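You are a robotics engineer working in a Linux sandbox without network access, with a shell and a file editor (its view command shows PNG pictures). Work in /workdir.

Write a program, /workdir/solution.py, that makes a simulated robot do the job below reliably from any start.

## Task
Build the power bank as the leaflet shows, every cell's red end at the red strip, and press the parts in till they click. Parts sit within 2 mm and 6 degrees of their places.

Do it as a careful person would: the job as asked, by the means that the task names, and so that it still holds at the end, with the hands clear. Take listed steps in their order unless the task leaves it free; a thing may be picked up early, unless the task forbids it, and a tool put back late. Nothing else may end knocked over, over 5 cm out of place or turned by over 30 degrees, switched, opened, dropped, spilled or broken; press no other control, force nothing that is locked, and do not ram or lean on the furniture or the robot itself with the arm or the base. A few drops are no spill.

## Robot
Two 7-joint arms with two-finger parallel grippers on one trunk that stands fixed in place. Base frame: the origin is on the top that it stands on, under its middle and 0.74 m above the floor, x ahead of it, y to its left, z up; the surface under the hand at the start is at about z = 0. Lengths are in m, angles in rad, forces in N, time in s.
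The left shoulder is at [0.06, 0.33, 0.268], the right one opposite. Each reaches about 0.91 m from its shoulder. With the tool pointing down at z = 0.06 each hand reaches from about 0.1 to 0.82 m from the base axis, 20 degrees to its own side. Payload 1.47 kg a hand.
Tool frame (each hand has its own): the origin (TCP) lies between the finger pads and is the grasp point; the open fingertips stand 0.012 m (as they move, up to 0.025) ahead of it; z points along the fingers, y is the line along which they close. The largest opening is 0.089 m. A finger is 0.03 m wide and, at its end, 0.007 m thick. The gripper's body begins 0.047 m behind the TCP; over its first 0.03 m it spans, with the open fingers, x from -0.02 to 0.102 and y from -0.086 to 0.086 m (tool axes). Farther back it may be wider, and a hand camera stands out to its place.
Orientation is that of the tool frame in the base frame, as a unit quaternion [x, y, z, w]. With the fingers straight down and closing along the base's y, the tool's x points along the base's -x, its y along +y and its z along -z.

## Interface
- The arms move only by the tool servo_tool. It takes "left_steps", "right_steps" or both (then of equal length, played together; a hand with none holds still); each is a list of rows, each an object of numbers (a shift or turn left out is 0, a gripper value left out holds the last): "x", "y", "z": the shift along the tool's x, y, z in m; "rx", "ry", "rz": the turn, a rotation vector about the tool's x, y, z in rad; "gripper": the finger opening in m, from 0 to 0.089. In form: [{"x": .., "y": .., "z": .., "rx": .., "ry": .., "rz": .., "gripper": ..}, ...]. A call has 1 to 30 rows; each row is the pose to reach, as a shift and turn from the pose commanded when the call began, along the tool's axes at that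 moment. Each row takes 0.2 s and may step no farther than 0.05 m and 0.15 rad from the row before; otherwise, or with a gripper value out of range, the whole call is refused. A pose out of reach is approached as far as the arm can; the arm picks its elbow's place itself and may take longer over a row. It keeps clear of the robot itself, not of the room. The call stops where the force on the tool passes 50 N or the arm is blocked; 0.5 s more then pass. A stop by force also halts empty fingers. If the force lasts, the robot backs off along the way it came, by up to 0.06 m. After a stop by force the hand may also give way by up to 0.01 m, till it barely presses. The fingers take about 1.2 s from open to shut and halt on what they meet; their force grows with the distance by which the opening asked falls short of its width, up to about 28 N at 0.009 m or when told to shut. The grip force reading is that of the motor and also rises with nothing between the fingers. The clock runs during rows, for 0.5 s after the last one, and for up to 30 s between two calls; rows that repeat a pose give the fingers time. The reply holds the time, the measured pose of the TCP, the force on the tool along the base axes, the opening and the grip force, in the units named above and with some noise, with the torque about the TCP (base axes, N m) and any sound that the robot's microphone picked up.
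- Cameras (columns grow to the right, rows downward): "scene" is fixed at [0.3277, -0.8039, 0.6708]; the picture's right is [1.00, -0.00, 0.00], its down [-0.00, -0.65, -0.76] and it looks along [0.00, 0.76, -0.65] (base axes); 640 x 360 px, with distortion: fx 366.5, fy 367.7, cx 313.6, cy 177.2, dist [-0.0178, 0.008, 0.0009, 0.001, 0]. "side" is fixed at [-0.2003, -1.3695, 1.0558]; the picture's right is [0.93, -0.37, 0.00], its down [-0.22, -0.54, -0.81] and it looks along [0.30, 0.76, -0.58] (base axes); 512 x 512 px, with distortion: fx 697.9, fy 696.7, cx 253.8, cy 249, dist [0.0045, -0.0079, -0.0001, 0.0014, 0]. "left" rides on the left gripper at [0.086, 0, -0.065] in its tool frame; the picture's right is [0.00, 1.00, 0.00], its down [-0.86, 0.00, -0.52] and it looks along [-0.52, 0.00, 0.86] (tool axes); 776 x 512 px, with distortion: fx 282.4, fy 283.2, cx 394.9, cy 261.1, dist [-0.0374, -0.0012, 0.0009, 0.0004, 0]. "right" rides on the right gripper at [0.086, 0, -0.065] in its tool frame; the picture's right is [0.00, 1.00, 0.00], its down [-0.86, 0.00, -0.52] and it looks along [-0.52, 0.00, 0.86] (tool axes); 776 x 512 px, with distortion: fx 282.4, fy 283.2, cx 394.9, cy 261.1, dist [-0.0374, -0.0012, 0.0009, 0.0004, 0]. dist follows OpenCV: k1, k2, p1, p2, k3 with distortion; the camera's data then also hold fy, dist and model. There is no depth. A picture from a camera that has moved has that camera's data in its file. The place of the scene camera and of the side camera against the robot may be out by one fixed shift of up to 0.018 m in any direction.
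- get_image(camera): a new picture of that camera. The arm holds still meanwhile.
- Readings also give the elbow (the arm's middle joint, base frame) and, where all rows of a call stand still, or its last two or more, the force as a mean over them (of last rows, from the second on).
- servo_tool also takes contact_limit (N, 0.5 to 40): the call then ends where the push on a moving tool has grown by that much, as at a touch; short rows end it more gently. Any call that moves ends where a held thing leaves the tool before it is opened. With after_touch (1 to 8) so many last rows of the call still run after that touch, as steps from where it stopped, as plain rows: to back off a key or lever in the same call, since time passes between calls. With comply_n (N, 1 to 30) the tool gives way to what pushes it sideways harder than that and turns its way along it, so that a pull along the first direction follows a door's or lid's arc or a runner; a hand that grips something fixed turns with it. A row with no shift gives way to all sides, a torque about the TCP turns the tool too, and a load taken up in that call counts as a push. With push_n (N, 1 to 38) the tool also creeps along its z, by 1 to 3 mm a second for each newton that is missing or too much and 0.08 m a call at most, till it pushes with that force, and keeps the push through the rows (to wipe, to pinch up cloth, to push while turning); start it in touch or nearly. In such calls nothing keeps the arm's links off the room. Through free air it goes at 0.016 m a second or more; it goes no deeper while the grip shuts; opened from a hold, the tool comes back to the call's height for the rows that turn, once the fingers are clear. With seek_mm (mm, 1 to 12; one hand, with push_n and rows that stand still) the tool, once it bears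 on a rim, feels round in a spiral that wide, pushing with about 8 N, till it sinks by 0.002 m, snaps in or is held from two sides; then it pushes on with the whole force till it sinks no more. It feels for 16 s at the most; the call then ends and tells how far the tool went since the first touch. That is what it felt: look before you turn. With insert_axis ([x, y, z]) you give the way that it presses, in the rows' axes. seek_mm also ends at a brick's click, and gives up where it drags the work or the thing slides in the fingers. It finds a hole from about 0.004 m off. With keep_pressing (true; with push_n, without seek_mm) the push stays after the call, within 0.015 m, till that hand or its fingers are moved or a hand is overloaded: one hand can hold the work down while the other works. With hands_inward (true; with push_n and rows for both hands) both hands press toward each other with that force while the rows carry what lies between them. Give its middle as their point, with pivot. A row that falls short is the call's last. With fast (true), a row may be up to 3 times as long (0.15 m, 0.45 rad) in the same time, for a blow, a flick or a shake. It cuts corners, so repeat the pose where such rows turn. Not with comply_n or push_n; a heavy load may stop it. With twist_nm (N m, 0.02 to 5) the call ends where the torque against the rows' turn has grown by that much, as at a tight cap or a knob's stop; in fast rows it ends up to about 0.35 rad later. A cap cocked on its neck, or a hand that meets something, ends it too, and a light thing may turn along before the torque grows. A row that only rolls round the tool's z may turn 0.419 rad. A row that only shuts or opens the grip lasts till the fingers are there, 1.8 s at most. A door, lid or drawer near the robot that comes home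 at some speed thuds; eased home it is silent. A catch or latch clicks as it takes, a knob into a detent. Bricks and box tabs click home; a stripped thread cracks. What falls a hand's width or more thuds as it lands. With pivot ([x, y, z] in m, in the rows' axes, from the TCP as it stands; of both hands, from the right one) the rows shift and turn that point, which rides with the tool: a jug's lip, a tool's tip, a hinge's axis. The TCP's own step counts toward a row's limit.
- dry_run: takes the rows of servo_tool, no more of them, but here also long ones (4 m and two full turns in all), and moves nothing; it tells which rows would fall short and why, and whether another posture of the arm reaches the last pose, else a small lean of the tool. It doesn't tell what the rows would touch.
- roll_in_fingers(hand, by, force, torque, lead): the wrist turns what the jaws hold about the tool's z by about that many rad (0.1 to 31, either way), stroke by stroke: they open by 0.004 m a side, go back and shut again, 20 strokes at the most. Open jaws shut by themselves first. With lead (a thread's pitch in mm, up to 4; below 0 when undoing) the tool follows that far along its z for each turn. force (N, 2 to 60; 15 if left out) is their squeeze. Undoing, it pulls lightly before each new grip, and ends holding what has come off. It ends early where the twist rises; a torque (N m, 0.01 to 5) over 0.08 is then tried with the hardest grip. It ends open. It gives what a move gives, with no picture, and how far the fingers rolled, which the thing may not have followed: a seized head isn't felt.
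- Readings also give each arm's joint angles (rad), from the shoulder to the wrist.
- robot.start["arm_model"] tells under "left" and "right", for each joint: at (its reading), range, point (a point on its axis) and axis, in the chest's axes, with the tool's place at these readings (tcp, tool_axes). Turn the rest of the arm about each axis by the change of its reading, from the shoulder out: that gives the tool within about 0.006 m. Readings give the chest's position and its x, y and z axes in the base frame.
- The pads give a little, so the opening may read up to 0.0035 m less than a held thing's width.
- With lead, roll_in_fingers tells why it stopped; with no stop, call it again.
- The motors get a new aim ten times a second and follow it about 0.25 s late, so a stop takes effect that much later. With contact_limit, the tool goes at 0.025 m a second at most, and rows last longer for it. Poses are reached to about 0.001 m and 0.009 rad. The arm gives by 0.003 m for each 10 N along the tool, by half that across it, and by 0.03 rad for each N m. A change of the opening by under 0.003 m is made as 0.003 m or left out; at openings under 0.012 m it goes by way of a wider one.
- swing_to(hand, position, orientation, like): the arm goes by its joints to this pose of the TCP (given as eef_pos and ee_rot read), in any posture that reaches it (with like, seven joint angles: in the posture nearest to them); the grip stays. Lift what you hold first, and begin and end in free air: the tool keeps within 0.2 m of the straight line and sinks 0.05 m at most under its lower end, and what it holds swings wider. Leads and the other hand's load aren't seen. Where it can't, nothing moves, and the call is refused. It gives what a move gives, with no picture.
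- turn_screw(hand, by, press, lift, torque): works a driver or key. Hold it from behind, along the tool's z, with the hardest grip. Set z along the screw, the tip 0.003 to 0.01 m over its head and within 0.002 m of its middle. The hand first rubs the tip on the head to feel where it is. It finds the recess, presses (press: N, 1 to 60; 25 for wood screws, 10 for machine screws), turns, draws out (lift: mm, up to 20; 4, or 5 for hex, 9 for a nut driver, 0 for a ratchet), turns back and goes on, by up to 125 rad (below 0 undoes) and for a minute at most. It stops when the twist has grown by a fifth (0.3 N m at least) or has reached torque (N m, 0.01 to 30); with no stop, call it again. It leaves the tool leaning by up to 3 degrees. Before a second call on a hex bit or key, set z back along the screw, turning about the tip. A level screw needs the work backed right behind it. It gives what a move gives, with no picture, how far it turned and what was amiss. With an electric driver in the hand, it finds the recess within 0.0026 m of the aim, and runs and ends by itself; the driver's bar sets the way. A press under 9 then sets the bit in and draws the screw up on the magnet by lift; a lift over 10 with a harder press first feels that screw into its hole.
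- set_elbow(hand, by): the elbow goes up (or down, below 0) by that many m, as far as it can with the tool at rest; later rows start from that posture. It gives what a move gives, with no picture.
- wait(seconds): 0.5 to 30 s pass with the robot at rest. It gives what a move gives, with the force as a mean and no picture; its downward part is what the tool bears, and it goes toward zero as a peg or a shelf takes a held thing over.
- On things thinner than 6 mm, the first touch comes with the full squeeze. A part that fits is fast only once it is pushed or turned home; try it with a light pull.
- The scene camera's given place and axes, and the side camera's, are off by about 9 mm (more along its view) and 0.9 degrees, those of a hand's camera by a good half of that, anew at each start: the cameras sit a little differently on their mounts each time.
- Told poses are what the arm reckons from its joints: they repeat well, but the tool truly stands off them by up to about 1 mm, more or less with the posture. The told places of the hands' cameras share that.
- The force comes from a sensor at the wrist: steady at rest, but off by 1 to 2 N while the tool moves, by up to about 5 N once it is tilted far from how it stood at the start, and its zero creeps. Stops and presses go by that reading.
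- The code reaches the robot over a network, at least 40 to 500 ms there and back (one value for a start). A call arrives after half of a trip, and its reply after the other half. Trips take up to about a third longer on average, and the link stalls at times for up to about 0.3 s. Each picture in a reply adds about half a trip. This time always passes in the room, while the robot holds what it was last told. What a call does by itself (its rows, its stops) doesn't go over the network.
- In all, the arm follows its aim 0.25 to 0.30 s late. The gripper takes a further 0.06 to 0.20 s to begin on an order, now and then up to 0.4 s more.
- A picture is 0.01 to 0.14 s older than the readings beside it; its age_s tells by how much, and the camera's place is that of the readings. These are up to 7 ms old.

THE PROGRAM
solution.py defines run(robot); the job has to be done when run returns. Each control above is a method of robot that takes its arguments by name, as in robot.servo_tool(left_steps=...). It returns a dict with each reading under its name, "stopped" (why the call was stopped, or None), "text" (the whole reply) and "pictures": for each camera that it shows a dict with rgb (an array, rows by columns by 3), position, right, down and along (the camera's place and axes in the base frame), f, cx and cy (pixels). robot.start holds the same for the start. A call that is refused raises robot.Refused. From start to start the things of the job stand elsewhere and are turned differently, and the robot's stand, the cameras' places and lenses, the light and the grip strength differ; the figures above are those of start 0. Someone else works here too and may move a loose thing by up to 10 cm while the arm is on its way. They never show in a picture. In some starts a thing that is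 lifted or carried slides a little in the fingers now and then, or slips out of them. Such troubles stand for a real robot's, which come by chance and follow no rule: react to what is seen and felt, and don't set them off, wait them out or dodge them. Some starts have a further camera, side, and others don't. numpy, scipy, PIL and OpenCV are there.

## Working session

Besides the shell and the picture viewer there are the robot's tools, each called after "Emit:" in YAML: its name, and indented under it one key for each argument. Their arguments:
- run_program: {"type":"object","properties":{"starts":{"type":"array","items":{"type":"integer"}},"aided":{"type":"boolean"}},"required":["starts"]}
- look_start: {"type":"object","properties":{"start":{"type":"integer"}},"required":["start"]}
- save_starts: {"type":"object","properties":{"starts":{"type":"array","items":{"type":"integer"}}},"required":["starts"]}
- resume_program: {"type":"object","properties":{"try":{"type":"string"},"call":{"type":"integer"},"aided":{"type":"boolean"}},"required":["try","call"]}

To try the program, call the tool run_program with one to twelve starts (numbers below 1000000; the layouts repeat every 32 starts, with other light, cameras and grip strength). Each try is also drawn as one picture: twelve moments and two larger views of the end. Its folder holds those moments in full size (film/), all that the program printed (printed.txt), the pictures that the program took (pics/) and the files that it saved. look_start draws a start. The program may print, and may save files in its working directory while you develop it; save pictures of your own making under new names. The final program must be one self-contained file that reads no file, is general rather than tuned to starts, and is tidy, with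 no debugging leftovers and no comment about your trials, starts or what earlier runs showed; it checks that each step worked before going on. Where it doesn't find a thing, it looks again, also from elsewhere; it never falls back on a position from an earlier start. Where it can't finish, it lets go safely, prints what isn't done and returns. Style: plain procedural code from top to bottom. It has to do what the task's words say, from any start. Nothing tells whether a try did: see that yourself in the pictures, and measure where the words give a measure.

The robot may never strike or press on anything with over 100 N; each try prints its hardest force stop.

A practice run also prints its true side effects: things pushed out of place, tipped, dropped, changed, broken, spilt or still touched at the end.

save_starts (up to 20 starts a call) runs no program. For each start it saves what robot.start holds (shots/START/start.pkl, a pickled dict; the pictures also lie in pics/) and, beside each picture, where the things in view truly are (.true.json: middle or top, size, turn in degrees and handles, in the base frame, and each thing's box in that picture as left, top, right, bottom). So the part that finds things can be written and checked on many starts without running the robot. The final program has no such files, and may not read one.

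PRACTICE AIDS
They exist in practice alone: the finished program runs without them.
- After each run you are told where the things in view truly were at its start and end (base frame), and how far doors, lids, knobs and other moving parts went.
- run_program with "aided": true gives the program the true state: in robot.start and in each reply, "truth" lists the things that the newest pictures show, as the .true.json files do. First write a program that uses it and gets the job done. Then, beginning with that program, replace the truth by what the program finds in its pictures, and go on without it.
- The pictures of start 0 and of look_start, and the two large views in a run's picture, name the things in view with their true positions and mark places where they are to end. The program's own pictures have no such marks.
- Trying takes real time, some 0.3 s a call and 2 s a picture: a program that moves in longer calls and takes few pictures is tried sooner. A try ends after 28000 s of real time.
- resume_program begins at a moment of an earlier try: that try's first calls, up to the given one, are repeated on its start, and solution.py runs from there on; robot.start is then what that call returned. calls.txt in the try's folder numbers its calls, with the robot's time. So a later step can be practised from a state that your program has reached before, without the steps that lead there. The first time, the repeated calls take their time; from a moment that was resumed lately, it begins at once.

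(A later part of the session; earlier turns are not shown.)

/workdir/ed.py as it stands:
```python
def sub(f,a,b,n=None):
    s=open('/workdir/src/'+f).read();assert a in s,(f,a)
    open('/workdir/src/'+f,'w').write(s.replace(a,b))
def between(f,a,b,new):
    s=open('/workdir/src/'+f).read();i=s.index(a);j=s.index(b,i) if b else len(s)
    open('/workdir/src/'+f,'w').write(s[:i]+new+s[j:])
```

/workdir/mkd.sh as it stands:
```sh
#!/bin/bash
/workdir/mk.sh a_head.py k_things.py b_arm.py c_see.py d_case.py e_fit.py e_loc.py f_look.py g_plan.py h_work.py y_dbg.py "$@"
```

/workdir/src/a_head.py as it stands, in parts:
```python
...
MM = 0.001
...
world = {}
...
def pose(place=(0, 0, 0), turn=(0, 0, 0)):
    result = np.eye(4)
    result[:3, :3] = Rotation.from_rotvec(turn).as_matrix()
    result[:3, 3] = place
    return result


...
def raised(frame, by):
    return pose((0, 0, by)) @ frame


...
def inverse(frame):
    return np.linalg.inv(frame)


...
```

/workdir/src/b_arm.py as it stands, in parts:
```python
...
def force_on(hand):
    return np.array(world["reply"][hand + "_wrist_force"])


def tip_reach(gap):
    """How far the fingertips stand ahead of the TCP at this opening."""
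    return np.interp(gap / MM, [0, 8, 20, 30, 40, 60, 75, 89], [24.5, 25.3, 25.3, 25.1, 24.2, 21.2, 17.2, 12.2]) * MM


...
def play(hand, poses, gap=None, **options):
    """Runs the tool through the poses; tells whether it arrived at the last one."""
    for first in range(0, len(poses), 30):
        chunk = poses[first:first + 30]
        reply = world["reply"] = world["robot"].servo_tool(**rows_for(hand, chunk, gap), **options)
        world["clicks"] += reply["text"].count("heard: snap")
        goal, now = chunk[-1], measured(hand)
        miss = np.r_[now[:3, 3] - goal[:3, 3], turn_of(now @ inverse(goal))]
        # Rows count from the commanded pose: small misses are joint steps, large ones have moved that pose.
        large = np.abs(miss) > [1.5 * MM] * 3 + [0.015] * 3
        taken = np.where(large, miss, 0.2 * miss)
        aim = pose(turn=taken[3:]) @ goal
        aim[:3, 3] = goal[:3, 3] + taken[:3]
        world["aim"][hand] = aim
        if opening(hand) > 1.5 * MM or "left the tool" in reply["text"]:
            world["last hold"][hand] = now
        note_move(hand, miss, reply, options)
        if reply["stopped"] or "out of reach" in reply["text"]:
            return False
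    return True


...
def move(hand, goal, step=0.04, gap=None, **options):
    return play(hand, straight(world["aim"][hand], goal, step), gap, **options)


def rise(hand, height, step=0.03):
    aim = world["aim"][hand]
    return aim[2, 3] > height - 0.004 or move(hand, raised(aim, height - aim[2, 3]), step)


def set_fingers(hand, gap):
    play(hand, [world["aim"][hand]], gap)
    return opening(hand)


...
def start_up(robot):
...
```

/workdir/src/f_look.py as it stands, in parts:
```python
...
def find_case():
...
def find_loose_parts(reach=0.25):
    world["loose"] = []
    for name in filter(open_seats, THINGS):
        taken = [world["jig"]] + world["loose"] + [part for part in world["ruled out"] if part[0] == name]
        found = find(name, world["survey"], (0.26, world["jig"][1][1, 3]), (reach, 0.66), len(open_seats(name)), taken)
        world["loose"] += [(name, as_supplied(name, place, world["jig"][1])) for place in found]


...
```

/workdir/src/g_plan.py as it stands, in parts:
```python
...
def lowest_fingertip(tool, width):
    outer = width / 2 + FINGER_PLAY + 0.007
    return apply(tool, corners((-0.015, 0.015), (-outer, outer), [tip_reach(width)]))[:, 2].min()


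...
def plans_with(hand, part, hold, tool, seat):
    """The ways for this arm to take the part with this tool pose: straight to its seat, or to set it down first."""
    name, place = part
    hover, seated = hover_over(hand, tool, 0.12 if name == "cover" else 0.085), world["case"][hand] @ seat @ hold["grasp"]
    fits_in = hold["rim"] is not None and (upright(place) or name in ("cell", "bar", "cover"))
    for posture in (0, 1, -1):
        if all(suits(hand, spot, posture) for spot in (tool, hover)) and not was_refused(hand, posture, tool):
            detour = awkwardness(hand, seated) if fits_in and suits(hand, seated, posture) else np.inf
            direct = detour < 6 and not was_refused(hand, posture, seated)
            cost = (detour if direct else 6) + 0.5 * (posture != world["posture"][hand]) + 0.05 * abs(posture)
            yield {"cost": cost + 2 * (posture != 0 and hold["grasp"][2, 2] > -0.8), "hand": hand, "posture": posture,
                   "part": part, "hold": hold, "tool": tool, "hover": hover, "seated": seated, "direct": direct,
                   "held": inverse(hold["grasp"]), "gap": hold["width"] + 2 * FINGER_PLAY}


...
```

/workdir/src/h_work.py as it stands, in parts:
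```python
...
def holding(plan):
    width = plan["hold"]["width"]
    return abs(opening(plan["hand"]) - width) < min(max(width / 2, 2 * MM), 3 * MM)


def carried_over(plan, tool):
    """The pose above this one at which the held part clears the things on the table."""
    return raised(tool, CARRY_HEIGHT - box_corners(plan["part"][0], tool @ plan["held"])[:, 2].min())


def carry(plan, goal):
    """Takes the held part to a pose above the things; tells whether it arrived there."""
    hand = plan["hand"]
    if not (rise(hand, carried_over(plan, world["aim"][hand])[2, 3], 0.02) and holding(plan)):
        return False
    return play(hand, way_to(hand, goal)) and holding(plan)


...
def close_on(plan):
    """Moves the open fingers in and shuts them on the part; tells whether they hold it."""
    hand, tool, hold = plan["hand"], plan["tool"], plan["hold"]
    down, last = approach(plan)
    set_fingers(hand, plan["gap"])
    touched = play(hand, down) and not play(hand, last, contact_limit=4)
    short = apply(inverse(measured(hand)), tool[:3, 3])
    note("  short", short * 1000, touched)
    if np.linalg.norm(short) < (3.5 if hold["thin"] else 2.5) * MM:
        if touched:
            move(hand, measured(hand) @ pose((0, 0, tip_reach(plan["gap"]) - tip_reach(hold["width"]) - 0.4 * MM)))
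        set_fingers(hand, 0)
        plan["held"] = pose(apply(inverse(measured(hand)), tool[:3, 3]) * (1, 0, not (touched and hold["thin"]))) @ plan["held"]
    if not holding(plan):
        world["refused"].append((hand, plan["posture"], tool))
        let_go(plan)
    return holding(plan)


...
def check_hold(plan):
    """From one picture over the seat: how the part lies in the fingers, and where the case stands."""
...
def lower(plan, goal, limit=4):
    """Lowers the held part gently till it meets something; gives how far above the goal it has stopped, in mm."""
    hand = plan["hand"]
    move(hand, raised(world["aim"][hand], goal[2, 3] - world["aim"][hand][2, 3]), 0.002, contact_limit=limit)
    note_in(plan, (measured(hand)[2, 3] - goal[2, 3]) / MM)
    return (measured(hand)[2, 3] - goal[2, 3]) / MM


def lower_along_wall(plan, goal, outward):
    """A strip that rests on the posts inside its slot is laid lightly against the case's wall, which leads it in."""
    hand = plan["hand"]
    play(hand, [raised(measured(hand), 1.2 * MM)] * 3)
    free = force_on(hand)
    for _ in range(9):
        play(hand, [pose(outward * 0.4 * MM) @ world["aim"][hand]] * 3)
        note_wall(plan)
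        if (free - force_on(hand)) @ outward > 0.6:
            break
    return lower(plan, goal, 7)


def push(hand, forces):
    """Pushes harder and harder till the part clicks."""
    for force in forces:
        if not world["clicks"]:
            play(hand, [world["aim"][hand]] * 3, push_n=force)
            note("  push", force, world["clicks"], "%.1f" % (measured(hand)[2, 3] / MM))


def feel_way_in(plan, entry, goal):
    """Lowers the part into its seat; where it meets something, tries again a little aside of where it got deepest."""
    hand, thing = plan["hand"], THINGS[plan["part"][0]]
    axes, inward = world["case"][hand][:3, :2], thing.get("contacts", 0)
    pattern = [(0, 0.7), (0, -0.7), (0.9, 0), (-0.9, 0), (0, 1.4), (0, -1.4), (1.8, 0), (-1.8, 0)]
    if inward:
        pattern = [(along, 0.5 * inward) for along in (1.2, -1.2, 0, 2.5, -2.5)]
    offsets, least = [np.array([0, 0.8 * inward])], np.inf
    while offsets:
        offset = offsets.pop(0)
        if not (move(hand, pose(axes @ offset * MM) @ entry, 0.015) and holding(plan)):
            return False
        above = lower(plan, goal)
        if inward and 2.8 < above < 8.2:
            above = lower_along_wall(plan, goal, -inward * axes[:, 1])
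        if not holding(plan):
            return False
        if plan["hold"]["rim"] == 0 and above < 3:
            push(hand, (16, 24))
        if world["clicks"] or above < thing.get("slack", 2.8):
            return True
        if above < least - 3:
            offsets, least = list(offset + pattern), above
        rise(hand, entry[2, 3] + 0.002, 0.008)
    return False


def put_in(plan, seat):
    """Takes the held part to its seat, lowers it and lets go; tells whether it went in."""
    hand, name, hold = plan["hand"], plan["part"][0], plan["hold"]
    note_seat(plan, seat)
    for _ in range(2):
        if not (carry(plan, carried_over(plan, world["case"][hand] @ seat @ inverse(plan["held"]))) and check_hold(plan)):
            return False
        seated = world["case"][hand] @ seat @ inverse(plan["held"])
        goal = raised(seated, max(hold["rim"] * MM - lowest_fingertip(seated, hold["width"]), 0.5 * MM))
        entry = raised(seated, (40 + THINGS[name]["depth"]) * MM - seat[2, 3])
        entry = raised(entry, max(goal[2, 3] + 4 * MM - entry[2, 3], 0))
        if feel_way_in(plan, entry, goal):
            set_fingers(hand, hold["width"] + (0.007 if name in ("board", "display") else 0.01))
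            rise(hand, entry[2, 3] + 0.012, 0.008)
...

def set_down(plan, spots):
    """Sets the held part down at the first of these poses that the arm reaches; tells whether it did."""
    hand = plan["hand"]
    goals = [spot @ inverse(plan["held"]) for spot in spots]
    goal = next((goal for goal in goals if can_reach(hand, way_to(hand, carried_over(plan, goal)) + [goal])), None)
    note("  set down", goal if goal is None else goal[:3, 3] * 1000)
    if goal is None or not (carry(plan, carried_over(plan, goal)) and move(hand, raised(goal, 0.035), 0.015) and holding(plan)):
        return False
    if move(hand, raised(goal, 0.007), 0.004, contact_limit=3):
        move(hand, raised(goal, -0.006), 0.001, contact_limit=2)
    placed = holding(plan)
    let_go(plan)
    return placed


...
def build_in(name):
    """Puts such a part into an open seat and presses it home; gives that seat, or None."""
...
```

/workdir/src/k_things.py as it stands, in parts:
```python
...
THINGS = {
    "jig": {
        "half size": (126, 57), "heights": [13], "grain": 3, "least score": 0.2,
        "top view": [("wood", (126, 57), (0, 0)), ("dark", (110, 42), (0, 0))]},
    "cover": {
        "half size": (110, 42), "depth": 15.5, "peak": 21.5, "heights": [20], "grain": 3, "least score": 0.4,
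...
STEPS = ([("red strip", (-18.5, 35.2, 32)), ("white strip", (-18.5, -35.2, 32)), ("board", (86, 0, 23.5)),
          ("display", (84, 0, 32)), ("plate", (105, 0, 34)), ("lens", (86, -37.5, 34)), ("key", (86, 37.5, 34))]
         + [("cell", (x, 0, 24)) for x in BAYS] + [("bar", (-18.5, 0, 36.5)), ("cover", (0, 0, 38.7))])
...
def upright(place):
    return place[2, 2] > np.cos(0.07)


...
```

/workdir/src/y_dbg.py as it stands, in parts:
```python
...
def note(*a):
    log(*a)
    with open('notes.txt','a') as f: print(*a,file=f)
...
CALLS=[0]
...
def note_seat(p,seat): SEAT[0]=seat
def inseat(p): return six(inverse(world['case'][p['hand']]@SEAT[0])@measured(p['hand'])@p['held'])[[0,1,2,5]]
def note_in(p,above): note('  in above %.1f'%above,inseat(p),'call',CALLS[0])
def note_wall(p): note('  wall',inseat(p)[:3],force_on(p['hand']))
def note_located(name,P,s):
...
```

```bash
cd /workdir && cat > e2.py <<'EOF'
from ed import *
sub('b_arm.py','''        # Rows count from the commanded pose: small misses are joint steps, large ones have moved that pose.
        large = np.abs(miss) > [1.5 * MM] * 3 + [0.015] * 3
''','''        # Rows count from the commanded pose: small misses are joint steps; large ones and stops have moved that pose.
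        large = (np.abs(miss) > [1.5 * MM] * 3 + [0.015] * 3) | bool(reply["stopped"])
''')
between('h_work.py','def lower_along_wall','def push','')
between('h_work.py','def feel_way_in','def set_down','''def feel_way_in(plan, entry, goal):
    """Lowers the part into its seat; where it meets something, tries again a little aside of where it got deepest."""
    hand, axes = plan["hand"], world["case"][plan["hand"]][:3, :2]
    pattern = [(0, 0.7), (0, -0.7), (0.9, 0), (-0.9, 0), (0, 1.4), (0, -1.4), (1.8, 0), (-1.8, 0)]
    offsets, least = [np.zeros(2)], np.inf
    while offsets:
        offset = offsets.pop(0)
        if not (move(hand, pose(axes @ offset * MM) @ entry, 0.015) and holding(plan)):
            return False
        above = lower(plan, goal)
        if not holding(plan):
            return False
        if plan["hold"]["rim"] == 0 and above < 3:
            push(hand, (16, 24))
        if world["clicks"] or above < THINGS[plan["part"][0]].get("slack", 2.8):
            return True
        if above < least - 3:
            offsets, least = list(offset + pattern), above
        rise(hand, entry[2, 3] + 0.002, 0.008)
    return False


def lead_strip_in(plan, seated, goal):
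    """A strip has hardly any play: one corner goes in first and feels for the wall and the end stop, then the rest follows."""
    hand, case, free = plan["hand"], world["case"][plan["hand"]], force_on(plan["hand"])
    along, outward = case[:3, 0] * MM, -THINGS[plan["part"][0]]["contacts"] * case[:3, 1] * MM
    corner = plan["held"] @ pose((85 * MM, 0, -13 * MM))
    dip = corner @ pose(turn=(0, 0.08, 0)) @ inverse(corner)
    start = pose(-4 * along - 1.5 * outward) @ seated @ dip
    if not (move(hand, raised(start, 0.026), 0.015) and holding(plan)):
        return False
    for height, way, reach, limit in ((11.5, outward, 6, 2.5), (6, along, 10, 4)):
        if lower(plan, raised(start, height * MM), 5) > 2 or not holding(plan):
            return False
        if move(hand, pose(reach * way) @ world["aim"][hand], 0.0006, contact_limit=limit) or not holding(plan):
            note_wall(plan)
            return False
        note_wall(plan)
        world["lean on"] = 0
        move(hand, pose(0.5 * way) @ world["aim"][hand])
    move(hand, pose(0.3 * outward) @ world["aim"][hand] @ inverse(dip), 0.001)
    note_wall(plan)
    move(hand, pose(-0.9 * along - 1.2 * outward) @ world["aim"][hand])
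    note_wall(plan)
    seated = holding(plan) and lower(plan, goal) < 2.8 and force_on(hand)[2] - free[2] < 1.8
    note_wall(plan)
    return seated


def put_in(plan, seat):
    """Takes the held part to its seat, lowers it and lets go; tells whether it went in."""
    hand, name, hold = plan["hand"], plan["part"][0], plan["hold"]
    note_seat(plan, seat)
    for _ in range(3):
        if not (carry(plan, carried_over(plan, world["case"][hand] @ seat @ inverse(plan["held"]))) and check_hold(plan)):
            return False
        seated = world["case"][hand] @ seat @ inverse(plan["held"])
        goal = raised(seated, max(hold["rim"] * MM - lowest_fingertip(seated, hold["width"]), 0.5 * MM))
        entry = raised(seated, (40 + THINGS[name]["depth"]) * MM - seat[2, 3])
        entry = raised(entry, max(goal[2, 3] + 4 * MM - entry[2, 3], 0))
        if lead_strip_in(plan, seated, goal) if "strip" in name else feel_way_in(plan, entry, goal):
            set_fingers(hand, hold["width"] + (0.007 if name in ("board", "display") else 0.01))
            rise(hand, entry[2, 3] + 0.012, 0.008)
            return True
    return False


''')
sub('h_work.py','        world["lean on"] = 0\n','')
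sub('h_work.py','tip_reach(plan["gap"]) - tip_reach(hold["width"]) - 0.4 * MM)))','tip_reach(plan["gap"]) - tip_reach(hold["width"]))))')
sub('g_plan.py','(upright(place) or name in ("cell", "bar", "cover"))','(upright(place) or max(THINGS[name]["half size"]) > 28)')
sub('y_dbg.py',"note('  wall',inseat(p)[:3],force_on(p['hand']))","note('  wall',inseat(p),force_on(p['hand']),np.array(world['reply'][p['hand']+'_ft_torque'])*100,'STOP' if world['reply']['stopped'] else '')")
EOF
python3 e2.py
cat > src/t_x.py <<'EOF'
class Cap(Exception): pass
_play=play
def play(*a,**k):
    if world['reply']['clock']>CAP[0]: raise Cap()
    return _play(*a,**k)
CAP=[400]
def run(robot):
    start_up(robot);find_case();find_loose_parts()
    try:
        for name,_ in STEPS[:2]:
            seat=build_in(name)
            note('RESULT',name,seat is not None,'call',CALLS[0])
            if seat is None: break
            world['built'].append((name,seat))
    except Cap: note('CAP')
EOF
./mkd.sh t_x.py && python3 undef.py
```

```text
1691 ../solution.py
unused ['run']
```

Emit:
run_program:
  starts: [15,18,19,20,21,22,24,25,26,27,28,29]
  aided: true

```text
start 15: the program ran to its end; ended at 402 s after 243 calls; force stops 0; side effects: none; picture: runs/032_start15/film.png
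truly, at the start (base frame, m): red contact strip middle [0.461, 0.329, 0.013], turned -90.0 degrees; white contact strip middle [0.421, 0.329, 0.013], turned -90.0 degrees; orange port plate middle [0.195, -0.418, 0.014], turned -90.0 degrees; white torch lens middle [0.188, -0.313, 0.014], turned -90.0 degrees; purple key panel middle [0.188, -0.365, 0.014], turned -90.0 degrees; green round cell middle [0.188, 0.52, 0.009], turned 159.0 degrees; green round cell middle [0.277, 0.432, 0.013], turned -96.0 degrees; green round cell middle [0.348, 0.419, 0.013], turned 157.0 degrees; green round cell middle [0.303, 0.346, 0.014], turned -90.0 degrees; green round cell middle [0.21, 0.355, 0.011], turned 97.0 degrees; green round cell middle [0.27, 0.224, 0.013], turned -82.0 degrees; green round cell middle [0.166, 0.215, 0.009], turned 137.0 degrees; green round cell middle [0.392, 0.206, 0.013], turned -3.0 degrees; blue socket board middle [0.187, -0.208, 0.02], turned -90.0 degrees; charge display middle [0.187, -0.263, 0.014], turned -90.0 degrees; yellow cell bar middle [0.251, -0.307, 0.016], turned -90.0 degrees
truly, at the end (base frame, m): red contact strip middle [0.208, 0.015, 0.009], turned 81.0 degrees; white contact strip middle [0.421, 0.329, 0.013], turned -90.0 degrees; orange port plate middle [0.195, -0.418, 0.014], turned -90.0 degrees; white torch lens middle [0.188, -0.313, 0.014], turned -90.0 degrees; purple key panel middle [0.188, -0.365, 0.014], turned -90.0 degrees; green round cell middle [0.188, 0.52, 0.009], turned 159.0 degrees; green round cell middle [0.277, 0.432, 0.013], turned -96.0 degrees; green round cell middle [0.348, 0.419, 0.013], turned 157.0 degrees; green round cell middle [0.302, 0.346, 0.014], turned -90.0 degrees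; green round cell middle [0.21, 0.355, 0.011], turned 97.0 degrees; green round cell middle [0.27, 0.224, 0.013], turned -82.0 degrees; green round cell middle [0.166, 0.215, 0.009], turned 137.0 degrees; green round cell middle [0.392, 0.207, 0.013], turned -3.0 degrees; blue socket board middle [0.187, -0.208, 0.02], turned -90.0 degrees; charge display middle [0.187, -0.263, 0.014], turned -90.0 degrees; yellow cell bar middle [0.251, -0.307, 0.016], turned -90.0 degrees

start 18: the program ran to its end; ended at 400 s after 239 calls; force stops 0; side effects: pb plus is still touched; picture: runs/032_start18/film.png
truly, at the start (base frame, m): red contact strip middle [0.469, 0.157, 0.013], turned -96.0 degrees; white contact strip middle [0.43, 0.161, 0.013], turned -96.0 degrees; orange port plate middle [0.201, -0.534, 0.014], turned -87.0 degrees; white torch lens middle [0.188, -0.429, 0.014], turned -87.0 degrees; purple key panel middle [0.191, -0.481, 0.014], turned -87.0 degrees; green round cell middle [0.344, 0.371, 0.009], turned 126.0 degrees; green round cell middle [0.321, 0.258, 0.014], turned 84.0 degrees; green round cell middle [0.131, 0.184, 0.009], turned 121.0 degrees; green round cell middle [0.314, 0.19, 0.014], turned -96.0 degrees; green round cell middle [0.37, 0.171, 0.013], turned 2.0 degrees; green round cell middle [0.307, 0.123, 0.014], turned -96.0 degrees; green round cell middle [0.308, 0.04, 0.015], turned -18.0 degrees; green round cell middle [0.399, 0.015, 0.009], turned -96.0 degrees; blue socket board middle [0.182, -0.325, 0.02], turned -87.0 degrees; charge display middle [0.186, -0.38, 0.014], turned -87.0 degrees; yellow cell bar middle [0.251, -0.421, 0.016], turned -87.0 degrees
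truly, at the end (base frame, m): red contact strip middle [0.356, -0.098, 0.042], turned -90.0 degrees; white contact strip middle [0.43, 0.161, 0.013], turned -96.0 degrees; orange port plate middle [0.201, -0.534, 0.014], turned -87.0 degrees; white torch lens middle [0.188, -0.429, 0.014], turned -87.0 degrees; purple key panel middle [0.191, -0.481, 0.014], turned -87.0 degrees; green round cell middle [0.321, 0.258, 0.014], turned 84.0 degrees; green round cell middle [0.131, 0.184, 0.009], turned 121.0 degrees; green round cell middle [0.314, 0.19, 0.014], turned -96.0 degrees; green round cell middle [0.37, 0.171, 0.013], turned 2.0 degrees; green round cell middle [0.307, 0.123, 0.014], turned -96.0 degrees; green round cell middle [0.308, 0.04, 0.015], turned -18.0 degrees; green round cell middle [0.399, 0.015, 0.009], turned -96.0 degrees; blue socket board middle [0.182, -0.325, 0.02], turned -87.0 degrees; charge display middle [0.186, -0.38, 0.014], turned -87.0 degrees; yellow cell bar middle [0.251, -0.421, 0.016], turned -87.0 degrees; orange power bank lid middle [0.345, -0.415, 0.025], turned -87.0 degrees

start 19: the program ran to its end; ended at 366 s after 190 calls; force stops 0; side effects: none; picture: runs/032_start19/film.png
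truly, at the start (base frame, m): red contact strip middle [0.45, 0.291, 0.013], turned -90.0 degrees; white contact strip middle [0.41, 0.29, 0.013], turned -90.0 degrees; orange port plate middle [0.194, -0.432, 0.014], turned -115.0 degrees; white torch lens middle [0.232, -0.334, 0.014], turned -115.0 degrees; purple key panel middle [0.21, -0.381, 0.014], turned -115.0 degrees; green round cell middle [0.174, 0.413, 0.009], turned 35.0 degrees; green round cell middle [0.292, 0.375, 0.014], turned 90.0 degrees; green round cell middle [0.292, 0.341, 0.014], turned -90.0 degrees; green round cell middle [0.336, 0.298, 0.013], turned 107.0 degrees; green round cell middle [0.165, 0.347, 0.009], turned 139.0 degrees; green round cell middle [0.098, 0.135, 0.009], turned 32.0 degrees; green round cell middle [0.347, 0.184, 0.013], turned -54.0 degrees; green round cell middle [0.199, 0.098, 0.009], turned -119.0 degrees; blue socket board middle [0.277, -0.239, 0.02], turned -115.0 degrees; charge display middle [0.253, -0.289, 0.014], turned -115.0 degrees; yellow cell bar middle [0.291, -0.356, 0.016], turned -115.0 degrees
truly, at the end (base frame, m): red contact strip middle [0.355, -0.002, 0.024], turned -90.0 degrees; white contact strip middle [0.285, -0.002, 0.024], turned -90.0 degrees; orange port plate middle [0.194, -0.432, 0.014], turned -115.0 degrees; white torch lens middle [0.232, -0.334, 0.014], turned -115.0 degrees; purple key panel middle [0.21, -0.381, 0.014], turned -115.0 degrees; green round cell middle [0.174, 0.413, 0.009], turned 35.0 degrees; green round cell middle [0.292, 0.375, 0.014], turned 90.0 degrees; green round cell middle [0.292, 0.341, 0.014], turned -90.0 degrees; green round cell middle [0.336, 0.298, 0.013], turned 107.0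 degrees; green round cell middle [0.165, 0.347, 0.009], turned 139.0 degrees; green round cell middle [0.098, 0.135, 0.009], turned 32.0 degrees; green round cell middle [0.347, 0.184, 0.013], turned -54.0 degrees; green round cell middle [0.199, 0.098, 0.009], turned -119.0 degrees; blue socket board middle [0.277, -0.239, 0.02], turned -115.0 degrees; charge display middle [0.253, -0.289, 0.014], turned -115.0 degrees; yellow cell bar middle [0.291, -0.356, 0.016], turned -115.0 degrees

start 20: the program ran to its end; ended at 291 s after 168 calls; force stops 0; side effects: none; picture: runs/032_start20/film.png
truly, at the start (base frame, m): red contact strip middle [0.461, 0.095, 0.013], turned -85.0 degrees; white contact strip middle [0.421, 0.091, 0.013], turned -85.0 degrees; orange port plate middle [0.284, -0.656, 0.014], turned -92.0 degrees; white torch lens middle [0.281, -0.55, 0.014], turned -92.0 degrees; purple key panel middle [0.279, -0.602, 0.014], turned -92.0 degrees; green round cell middle [0.293, 0.2, 0.014], turned -85.0 degrees; green round cell middle [0.296, 0.166, 0.014], turned 95.0 degrees; green round cell middle [0.142, 0.051, 0.009], turned 166.0 degrees; green round cell middle [0.19, 0.062, 0.009], turned -176.0 degrees; green round cell middle [0.305, 0.064, 0.014], turned 95.0 degrees; green round cell middle [0.066, -0.112, 0.009], turned -108.0 degrees; green round cell middle [0.165, -0.2, 0.009], turned 153.0 degrees; green round cell middle [0.09, -0.176, 0.009], turned -75.0 degrees; blue socket board middle [0.285, -0.445, 0.02], turned -92.0 degrees; charge display middle [0.283, -0.5, 0.014], turned -92.0 degrees; yellow cell bar middle [0.344, -0.548, 0.016], turned -92.0 degrees
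truly, at the end (base frame, m): red contact strip middle [0.355, -0.202, 0.024], turned -90.0 degrees; white contact strip middle [0.285, -0.202, 0.024], turned -90.0 degrees; orange port plate middle [0.284, -0.656, 0.014], turned -92.0 degrees; white torch lens middle [0.281, -0.55, 0.014], turned -92.0 degrees; purple key panel middle [0.279, -0.602, 0.014], turned -92.0 degrees; green round cell middle [0.293, 0.2, 0.014], turned -85.0 degrees; green round cell middle [0.296, 0.166, 0.014], turned 95.0 degrees; green round cell middle [0.142, 0.051, 0.009], turned 166.0 degrees; green round cell middle [0.19, 0.062, 0.009], turned -176.0 degrees; green round cell middle [0.305, 0.064, 0.014], turned 95.0 degrees; green round cell middle [0.066, -0.112, 0.009], turned -108.0 degrees; green round cell middle [0.165, -0.2, 0.009], turned 153.0 degrees; green round cell middle [0.09, -0.176, 0.009], turned -75.0 degrees; blue socket board middle [0.285, -0.445, 0.02], turned -92.0 degrees; charge display middle [0.283, -0.5, 0.014], turned -92.0 degrees; yellow cell bar middle [0.344, -0.548, 0.016], turned -92.0 degrees

start 21: the program ran to its end; ended at 401 s after 240 calls; force stops 0; side effects: pb minus is still touched; picture: runs/032_start21/film.png
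truly, at the start (base frame, m): red contact strip middle [0.443, 0.08, 0.013], turned -90.0 degrees; white contact strip middle [0.403, 0.08, 0.013], turned -90.0 degrees; orange port plate middle [0.233, -0.643, 0.014], turned -100.0 degrees; white torch lens middle [0.243, -0.538, 0.014], turned -100.0 degrees; purple key panel middle [0.235, -0.59, 0.014], turned -100.0 degrees; green round cell middle [0.099, 0.171, 0.009], turned 151.0 degrees; green round cell middle [0.18, 0.264, 0.009], turned -2.0 degrees; green round cell middle [0.285, 0.131, 0.014], turned -90.0 degrees; green round cell middle [0.356, 0.128, 0.013], turned -169.0 degrees; green round cell middle [0.285, 0.063, 0.014], turned 90.0 degrees; green round cell middle [0.285, 0.029, 0.014], turned -90.0 degrees; green round cell middle [0.147, 0.016, 0.009], turned -168.0 degrees; green round cell middle [0.285, -0.039, 0.014], turned -90.0 degrees; blue socket board middle [0.261, -0.435, 0.02], turned -100.0 degrees; charge display middle [0.252, -0.489, 0.014], turned -100.0 degrees; yellow cell bar middle [0.306, -0.544, 0.016], turned -100.0 degrees
truly, at the end (base frame, m): red contact strip middle [0.355, -0.202, 0.024], turned -90.0 degrees; white contact strip middle [0.284, -0.203, 0.038], turned -90.0 degrees; orange port plate middle [0.233, -0.643, 0.014], turned -100.0 degrees; white torch lens middle [0.243, -0.538, 0.014], turned -100.0 degrees; purple key panel middle [0.235, -0.59, 0.014], turned -100.0 degrees; green round cell middle [0.099, 0.171, 0.009], turned 151.0 degrees; green round cell middle [0.18, 0.264, 0.009], turned -2.0 degrees; green round cell middle [0.285, 0.131, 0.014], turned -90.0 degrees; green round cell middle [0.354, 0.128, 0.013], turned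 -169.0 degrees; green round cell middle [0.285, 0.063, 0.014], turned 90.0 degrees; green round cell middle [0.285, 0.029, 0.014], turned -90.0 degrees; green round cell middle [0.147, 0.016, 0.009], turned -168.0 degrees; green round cell middle [0.285, -0.039, 0.014], turned -90.0 degrees; blue socket board middle [0.261, -0.435, 0.02], turned -100.0 degrees; charge display middle [0.252, -0.489, 0.014], turned -100.0 degrees; yellow cell bar middle [0.306, -0.544, 0.016], turned -100.0 degrees

start 22: the program ran to its end; ended at 264 s after 152 calls; force stops 0; side effects: none; picture: runs/032_start22/film.png
truly, at the start (base frame, m): red contact strip middle [0.448, 0.118, 0.013], turned -89.0 degrees; white contact strip middle [0.408, 0.117, 0.013], turned -89.0 degrees; orange port plate middle [0.153, -0.631, 0.014], turned -102.0 degrees; white torch lens middle [0.167, -0.527, 0.014], turned -102.0 degrees; purple key panel middle [0.157, -0.578, 0.014], turned -102.0 degrees; green round cell middle [0.319, 0.263, 0.012], turned 6.0 degrees; green round cell middle [0.177, 0.147, 0.009], turned 30.0 degrees; green round cell middle [0.289, 0.165, 0.014], turned -89.0 degrees; green round cell middle [0.132, 0.073, 0.009], turned -60.0 degrees; green round cell middle [0.291, 0.097, 0.014], turned 91.0 degrees; green round cell middle [0.291, 0.063, 0.014], turned -89.0 degrees; green round cell middle [0.176, -0.111, 0.009], turned 79.0 degrees; green round cell middle [0.3, -0.073, 0.009], turned 82.0 degrees; blue socket board middle [0.189, -0.424, 0.02], turned -102.0 degrees; charge display middle [0.178, -0.478, 0.014], turned -102.0 degrees; yellow cell bar middle [0.23, -0.535, 0.016], turned -102.0 degrees
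truly, at the end (base frame, m): red contact strip middle [0.355, -0.202, 0.024], turned -90.0 degrees; white contact strip middle [0.285, -0.202, 0.024], turned -90.0 degrees; orange port plate middle [0.153, -0.631, 0.014], turned -102.0 degrees; white torch lens middle [0.167, -0.527, 0.014], turned -102.0 degrees; purple key panel middle [0.157, -0.578, 0.014], turned -102.0 degrees; green round cell middle [0.321, 0.263, 0.012], turned 5.0 degrees; green round cell middle [0.177, 0.147, 0.009], turned 30.0 degrees; green round cell middle [0.289, 0.165, 0.014], turned -89.0 degrees; green round cell middle [0.132, 0.073, 0.009], turned -60.0 degrees; green round cell middle [0.291, 0.097, 0.014], turned 91.0 degrees; green round cell middle [0.291, 0.063, 0.014], turned -89.0 degrees; green round cell middle [0.176, -0.111, 0.009], turned 79.0 degrees; green round cell middle [0.3, -0.073, 0.009], turned 82.0 degrees; blue socket board middle [0.189, -0.424, 0.02], turned -102.0 degrees; charge display middle [0.178, -0.478, 0.014], turned -102.0 degrees; yellow cell bar middle [0.23, -0.535, 0.016], turned -102.0 degrees

start 24: the program ran to its end; ended at 402 s after 260 calls; force stops 0; side effects: pb plus is still touched; picture: runs/032_start24/film.png
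truly, at the start (base frame, m): red contact strip middle [0.493, 0.593, 0.013], turned -97.0 degrees; white contact strip middle [0.454, 0.597, 0.013], turned -97.0 degrees; orange port plate middle [0.148, -0.124, 0.014], turned -106.0 degrees; white torch lens middle [0.17, -0.021, 0.014], turned -106.0 degrees; purple key panel middle [0.156, -0.071, 0.014], turned -106.0 degrees; green round cell middle [0.35, 0.729, 0.014], turned -97.0 degrees; green round cell middle [0.254, 0.729, 0.011], turned 60.0 degrees; green round cell middle [0.33, 0.68, 0.014], turned -106.0 degrees; green round cell middle [0.348, 0.592, 0.013], turned 84.0 degrees; green round cell middle [0.199, 0.593, 0.009], turned -12.0 degrees; green round cell middle [0.33, 0.56, 0.014], turned -97.0 degrees; green round cell middle [0.117, 0.443, 0.009], turned 75.0 degrees; green round cell middle [0.202, 0.328, 0.009], turned -102.0 degrees; blue socket board middle [0.199, 0.079, 0.02], turned -106.0 degrees; charge display middle [0.184, 0.027, 0.014], turned -106.0 degrees; yellow cell bar middle [0.232, -0.034, 0.016], turned -106.0 degrees
truly, at the end (base frame, m): red contact strip middle [0.356, 0.302, 0.041], turned -90.0 degrees; white contact strip middle [0.453, 0.597, 0.013], turned -97.0 degrees; orange port plate middle [0.148, -0.124, 0.014], turned -106.0 degrees; white torch lens middle [0.17, -0.021, 0.014], turned -106.0 degrees; purple key panel middle [0.156, -0.071, 0.014], turned -106.0 degrees; green round cell middle [0.35, 0.729, 0.014], turned -97.0 degrees; green round cell middle [0.253, 0.727, 0.011], turned 60.0 degrees; green round cell middle [0.33, 0.68, 0.014], turned -106.0 degrees; green round cell middle [0.348, 0.592, 0.013], turned 84.0 degrees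; green round cell middle [0.199, 0.593, 0.009], turned -12.0 degrees; green round cell middle [0.33, 0.56, 0.014], turned -97.0 degrees; green round cell middle [0.117, 0.443, 0.009], turned 75.0 degrees; green round cell middle [0.202, 0.328, 0.009], turned -102.0 degrees; blue socket board middle [0.199, 0.079, 0.02], turned -106.0 degrees; charge display middle [0.184, 0.027, 0.014], turned -106.0 degrees; yellow cell bar middle [0.232, -0.034, 0.016], turned -106.0 degrees

start 25: the program ran to its end; ended at 286 s after 172 calls; force stops 0; side effects: none; picture: runs/032_start25/film.png
truly, at the start (base frame, m): red contact strip middle [0.364, 0.11, 0.013], turned -89.0 degrees; white contact strip middle [0.324, 0.109, 0.013], turned -89.0 degrees; orange port plate middle [0.27, -0.647, 0.014], turned -97.0 degrees; white torch lens middle [0.276, -0.542, 0.014], turned -97.0 degrees; purple key panel middle [0.27, -0.594, 0.014], turned -97.0 degrees; green round cell middle [0.12, 0.221, 0.011], turned -85.0 degrees; green round cell middle [0.205, 0.193, 0.014], turned 91.0 degrees; green round cell middle [0.088, 0.171, 0.009], turned -35.0 degrees; green round cell middle [0.206, 0.125, 0.014], turned -89.0 degrees; green round cell middle [0.123, 0.077, 0.011], turned -101.0 degrees; green round cell middle [0.206, 0.057, 0.014], turned -89.0 degrees; green round cell middle [0.217, -0.107, 0.009], turned -26.0 degrees; green round cell middle [0.259, -0.012, 0.013], turned -176.0 degrees; blue socket board middle [0.29, -0.438, 0.02], turned -97.0 degrees; charge display middle [0.283, -0.492, 0.014], turned -97.0 degrees; yellow cell bar middle [0.34, -0.545, 0.016], turned -97.0 degrees
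truly, at the end (base frame, m): red contact strip middle [0.355, -0.201, 0.024], turned -90.0 degrees; white contact strip middle [0.284, -0.202, 0.024], turned -90.0 degrees; orange port plate middle [0.27, -0.647, 0.014], turned -97.0 degrees; white torch lens middle [0.276, -0.542, 0.014], turned -97.0 degrees; purple key panel middle [0.27, -0.594, 0.014], turned -97.0 degrees; green round cell middle [0.12, 0.221, 0.011], turned -85.0 degrees; green round cell middle [0.205, 0.193, 0.014], turned 91.0 degrees; green round cell middle [0.088, 0.171, 0.009], turned -35.0 degrees; green round cell middle [0.206, 0.125, 0.014], turned -89.0 degrees; green round cell middle [0.123, 0.077, 0.011], turned -101.0 degrees; green round cell middle [0.206, 0.057, 0.014], turned -89.0 degrees; green round cell middle [0.217, -0.107, 0.009], turned -26.0 degrees; green round cell middle [0.258, -0.012, 0.013], turned -176.0 degrees; blue socket board middle [0.29, -0.438, 0.02], turned -97.0 degrees; charge display middle [0.283, -0.492, 0.014], turned -97.0 degrees; yellow cell bar middle [0.34, -0.545, 0.016], turned -97.0 degrees

start 26: the program ran to its end; ended at 401 s after 221 calls; force stops 0; side effects: pb plus is still touched; picture: runs/032_start26/film.png
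truly, at the start (base frame, m): red contact strip middle [0.439, 0.277, 0.013], turned -90.0 degrees; white contact strip middle [0.399, 0.277, 0.013], turned -90.0 degrees; orange port plate middle [0.178, -0.401, 0.014], turned -100.0 degrees; white torch lens middle [0.189, -0.297, 0.014], turned -100.0 degrees; purple key panel middle [0.18, -0.348, 0.014], turned -100.0 degrees; green round cell middle [0.362, 0.499, 0.009], turned 72.0 degrees; green round cell middle [0.278, 0.397, 0.016], turned -48.0 degrees; green round cell middle [0.281, 0.328, 0.014], turned -90.0 degrees; green round cell middle [0.191, 0.343, 0.011], turned 81.0 degrees; green round cell middle [0.286, 0.277, 0.013], turned -88.0 degrees; green round cell middle [0.221, 0.218, 0.013], turned -3.0 degrees; green round cell middle [0.281, 0.192, 0.014], turned 90.0 degrees; green round cell middle [0.281, 0.158, 0.014], turned -90.0 degrees; blue socket board middle [0.207, -0.193, 0.02], turned -100.0 degrees; charge display middle [0.198, -0.247, 0.014], turned -100.0 degrees; yellow cell bar middle [0.252, -0.303, 0.016], turned -100.0 degrees
truly, at the end (base frame, m): red contact strip middle [0.354, 0.002, 0.057], turned -90.0 degrees; white contact strip middle [0.399, 0.277, 0.013], turned -90.0 degrees; orange port plate middle [0.178, -0.401, 0.014], turned -100.0 degrees; white torch lens middle [0.189, -0.297, 0.014], turned -100.0 degrees; purple key panel middle [0.18, -0.348, 0.014], turned -100.0 degrees; green round cell middle [0.362, 0.499, 0.009], turned 72.0 degrees; green round cell middle [0.278, 0.397, 0.016], turned -48.0 degrees; green round cell middle [0.281, 0.328, 0.014], turned -90.0 degrees; green round cell middle [0.191, 0.343, 0.011], turned 81.0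 degrees; green round cell middle [0.286, 0.277, 0.013], turned -88.0 degrees; green round cell middle [0.221, 0.218, 0.013], turned -3.0 degrees; green round cell middle [0.281, 0.192, 0.014], turned 90.0 degrees; green round cell middle [0.281, 0.158, 0.014], turned -90.0 degrees; blue socket board middle [0.207, -0.193, 0.02], turned -100.0 degrees; charge display middle [0.198, -0.247, 0.014], turned -100.0 degrees; yellow cell bar middle [0.252, -0.303, 0.016], turned -100.0 degrees

start 27: the program ran to its end; ended at 272 s after 168 calls; force stops 0; side effects: pb cell5 on the floor; picture: runs/032_start27/film.png
truly, at the start (base frame, m): red contact strip middle [0.443, 0.08, 0.013], turned -90.0 degrees; white contact strip middle [0.403, 0.08, 0.013], turned -90.0 degrees; orange port plate middle [0.253, -0.678, 0.014], turned -79.0 degrees; white torch lens middle [0.226, -0.576, 0.014], turned -79.0 degrees; purple key panel middle [0.236, -0.627, 0.014], turned -79.0 degrees; green round cell middle [0.299, 0.207, 0.016], turned 136.0 degrees; green round cell middle [0.094, 0.167, 0.009], turned 154.0 degrees; green round cell middle [0.285, 0.131, 0.014], turned -90.0 degrees; green round cell middle [0.095, 0.044, 0.009], turned -101.0 degrees; green round cell middle [0.199, 0.052, 0.012], turned -87.0 degrees; green round cell middle [0.221, -0.004, 0.013], turned 1.0 degrees; green round cell middle [0.146, -0.2, 0.009], turned -153.0 degrees; green round cell middle [0.329, -0.022, 0.013], turned 153.0 degrees; blue socket board middle [0.207, -0.473, 0.02], turned -79.0 degrees; charge display middle [0.217, -0.527, 0.014], turned -79.0 degrees; yellow cell bar middle [0.287, -0.559, 0.016], turned -79.0 degrees
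truly, at the end (base frame, m): red contact strip middle [0.355, -0.202, 0.024], turned -90.0 degrees; white contact strip middle [0.285, -0.202, 0.024], turned -90.0 degrees; orange port plate middle [0.253, -0.678, 0.014], turned -79.0 degrees; white torch lens middle [0.226, -0.576, 0.014], turned -79.0 degrees; purple key panel middle [0.236, -0.627, 0.014], turned -79.0 degrees; green round cell middle [0.3, 0.206, 0.016], turned 136.0 degrees; green round cell middle [0.094, 0.167, 0.009], turned 154.0 degrees; green round cell middle [0.285, 0.131, 0.014], turned -90.0 degrees; green round cell middle [0.095, 0.044, 0.009], turned -101.0 degrees; green round cell middle [0.199, 0.054, 0.011], turned -88.0 degrees; green round cell middle [-0.213, -0.017, -0.731], turned -6.0 degrees; green round cell middle [0.146, -0.2, 0.009], turned -153.0 degrees; green round cell middle [0.327, -0.021, 0.013], turned 153.0 degrees; blue socket board middle [0.207, -0.473, 0.02], turned -79.0 degrees; charge display middle [0.217, -0.527, 0.014], turned -79.0 degrees; yellow cell bar middle [0.287, -0.559, 0.016], turned -79.0 degrees

start 28: the program ran to its end; ended at 402 s after 192 calls; force stops 0; side effects: none; picture: runs/032_start28/film.png
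truly, at the start (base frame, m): red contact strip middle [0.467, 0.082, 0.013], turned -98.0 degrees; white contact strip middle [0.428, 0.088, 0.013], turned -98.0 degrees; orange port plate middle [0.17, -0.605, 0.014], turned -109.0 degrees; white torch lens middle [0.198, -0.503, 0.014], turned -109.0 degrees; purple key panel middle [0.181, -0.552, 0.014], turned -109.0 degrees; green round cell middle [0.397, 0.171, 0.013], turned -8.0 degrees; green round cell middle [0.295, 0.219, 0.015], turned -59.0 degrees; green round cell middle [0.173, 0.129, 0.009], turned 18.0 degrees; green round cell middle [0.313, 0.121, 0.014], turned -98.0 degrees; green round cell middle [0.308, 0.087, 0.014], turned 82.0 degrees; green round cell middle [0.218, 0.055, 0.011], turned 92.0 degrees; green round cell middle [0.093, -0.145, 0.009], turned 4.0 degrees; green round cell middle [0.32, 0.002, 0.014], turned 93.0 degrees; blue socket board middle [0.232, -0.404, 0.02], turned -109.0 degrees; charge display middle [0.214, -0.456, 0.014], turned -109.0 degrees; yellow cell bar middle [0.259, -0.519, 0.016], turned -109.0 degrees
truly, at the end (base frame, m): red contact strip middle [0.355, -0.202, 0.024], turned -90.0 degrees; white contact strip middle [0.427, 0.088, 0.013], turned -98.0 degrees; orange port plate middle [0.17, -0.605, 0.014], turned -109.0 degrees; white torch lens middle [0.198, -0.503, 0.014], turned -109.0 degrees; purple key panel middle [0.181, -0.552, 0.014], turned -109.0 degrees; green round cell middle [0.397, 0.171, 0.013], turned -8.0 degrees; green round cell middle [0.294, 0.219, 0.015], turned -59.0 degrees; green round cell middle [0.173, 0.129, 0.009], turned 18.0 degrees; green round cell middle [0.313, 0.121, 0.014], turned -98.0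 degrees; green round cell middle [0.308, 0.087, 0.014], turned 82.0 degrees; green round cell middle [0.218, 0.055, 0.011], turned 92.0 degrees; green round cell middle [0.093, -0.145, 0.009], turned 4.0 degrees; green round cell middle [0.319, 0.002, 0.014], turned 93.0 degrees; blue socket board middle [0.232, -0.404, 0.02], turned -109.0 degrees; charge display middle [0.214, -0.456, 0.014], turned -109.0 degrees; yellow cell bar middle [0.259, -0.519, 0.016], turned -109.0 degrees

start 29: the program ran to its end; ended at 403 s after 263 calls; force stops 0; side effects: none; picture: runs/032_start29/film.png
truly, at the start (base frame, m): red contact strip middle [0.47, 0.075, 0.013], turned -89.0 degrees; white contact strip middle [0.43, 0.074, 0.013], turned -89.0 degrees; orange port plate middle [0.208, -0.607, 0.014], turned -107.0 degrees; white torch lens middle [0.232, -0.504, 0.014], turned -107.0 degrees; purple key panel middle [0.217, -0.554, 0.014], turned -107.0 degrees; green round cell middle [0.225, 0.319, 0.009], turned -120.0 degrees; green round cell middle [0.112, 0.179, 0.009], turned -101.0 degrees; green round cell middle [0.098, 0.096, 0.009], turned -179.0 degrees; green round cell middle [0.312, 0.088, 0.014], turned -89.0 degrees; green round cell middle [0.313, 0.054, 0.014], turned 91.0 degrees; green round cell middle [0.314, 0.02, 0.014], turned -89.0 degrees; green round cell middle [0.186, -0.061, 0.009], turned -108.0 degrees; green round cell middle [0.288, -0.04, 0.015], turned -28.0 degrees; blue socket board middle [0.262, -0.404, 0.02], turned -107.0 degrees; charge display middle [0.246, -0.457, 0.014], turned -107.0 degrees; yellow cell bar middle [0.293, -0.518, 0.016], turned -107.0 degrees
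truly, at the end (base frame, m): red contact strip middle [0.355, -0.202, 0.024], turned -90.0 degrees; white contact strip middle [0.424, -0.233, 0.009], turned -89.0 degrees; orange port plate middle [0.208, -0.607, 0.014], turned -107.0 degrees; white torch lens middle [0.232, -0.504, 0.014], turned -107.0 degrees; purple key panel middle [0.217, -0.554, 0.014], turned -107.0 degrees; green round cell middle [0.225, 0.319, 0.009], turned -120.0 degrees; green round cell middle [0.112, 0.179, 0.009], turned -101.0 degrees; green round cell middle [0.098, 0.096, 0.009], turned -179.0 degrees; green round cell middle [0.312, 0.088, 0.014], turned -89.0 degrees; green round cell middle [0.313, 0.054, 0.014], turned 91.0 degrees; green round cell middle [0.314, 0.02, 0.014], turned -89.0 degrees; green round cell middle [0.186, -0.061, 0.009], turned -108.0 degrees; green round cell middle [0.288, -0.04, 0.015], turned -28.0 degrees; blue socket board middle [0.262, -0.404, 0.02], turned -107.0 degrees; charge display middle [0.246, -0.457, 0.014], turned -107.0 degrees; yellow cell bar middle [0.293, -0.518, 0.016], turned -107.0 degrees
```

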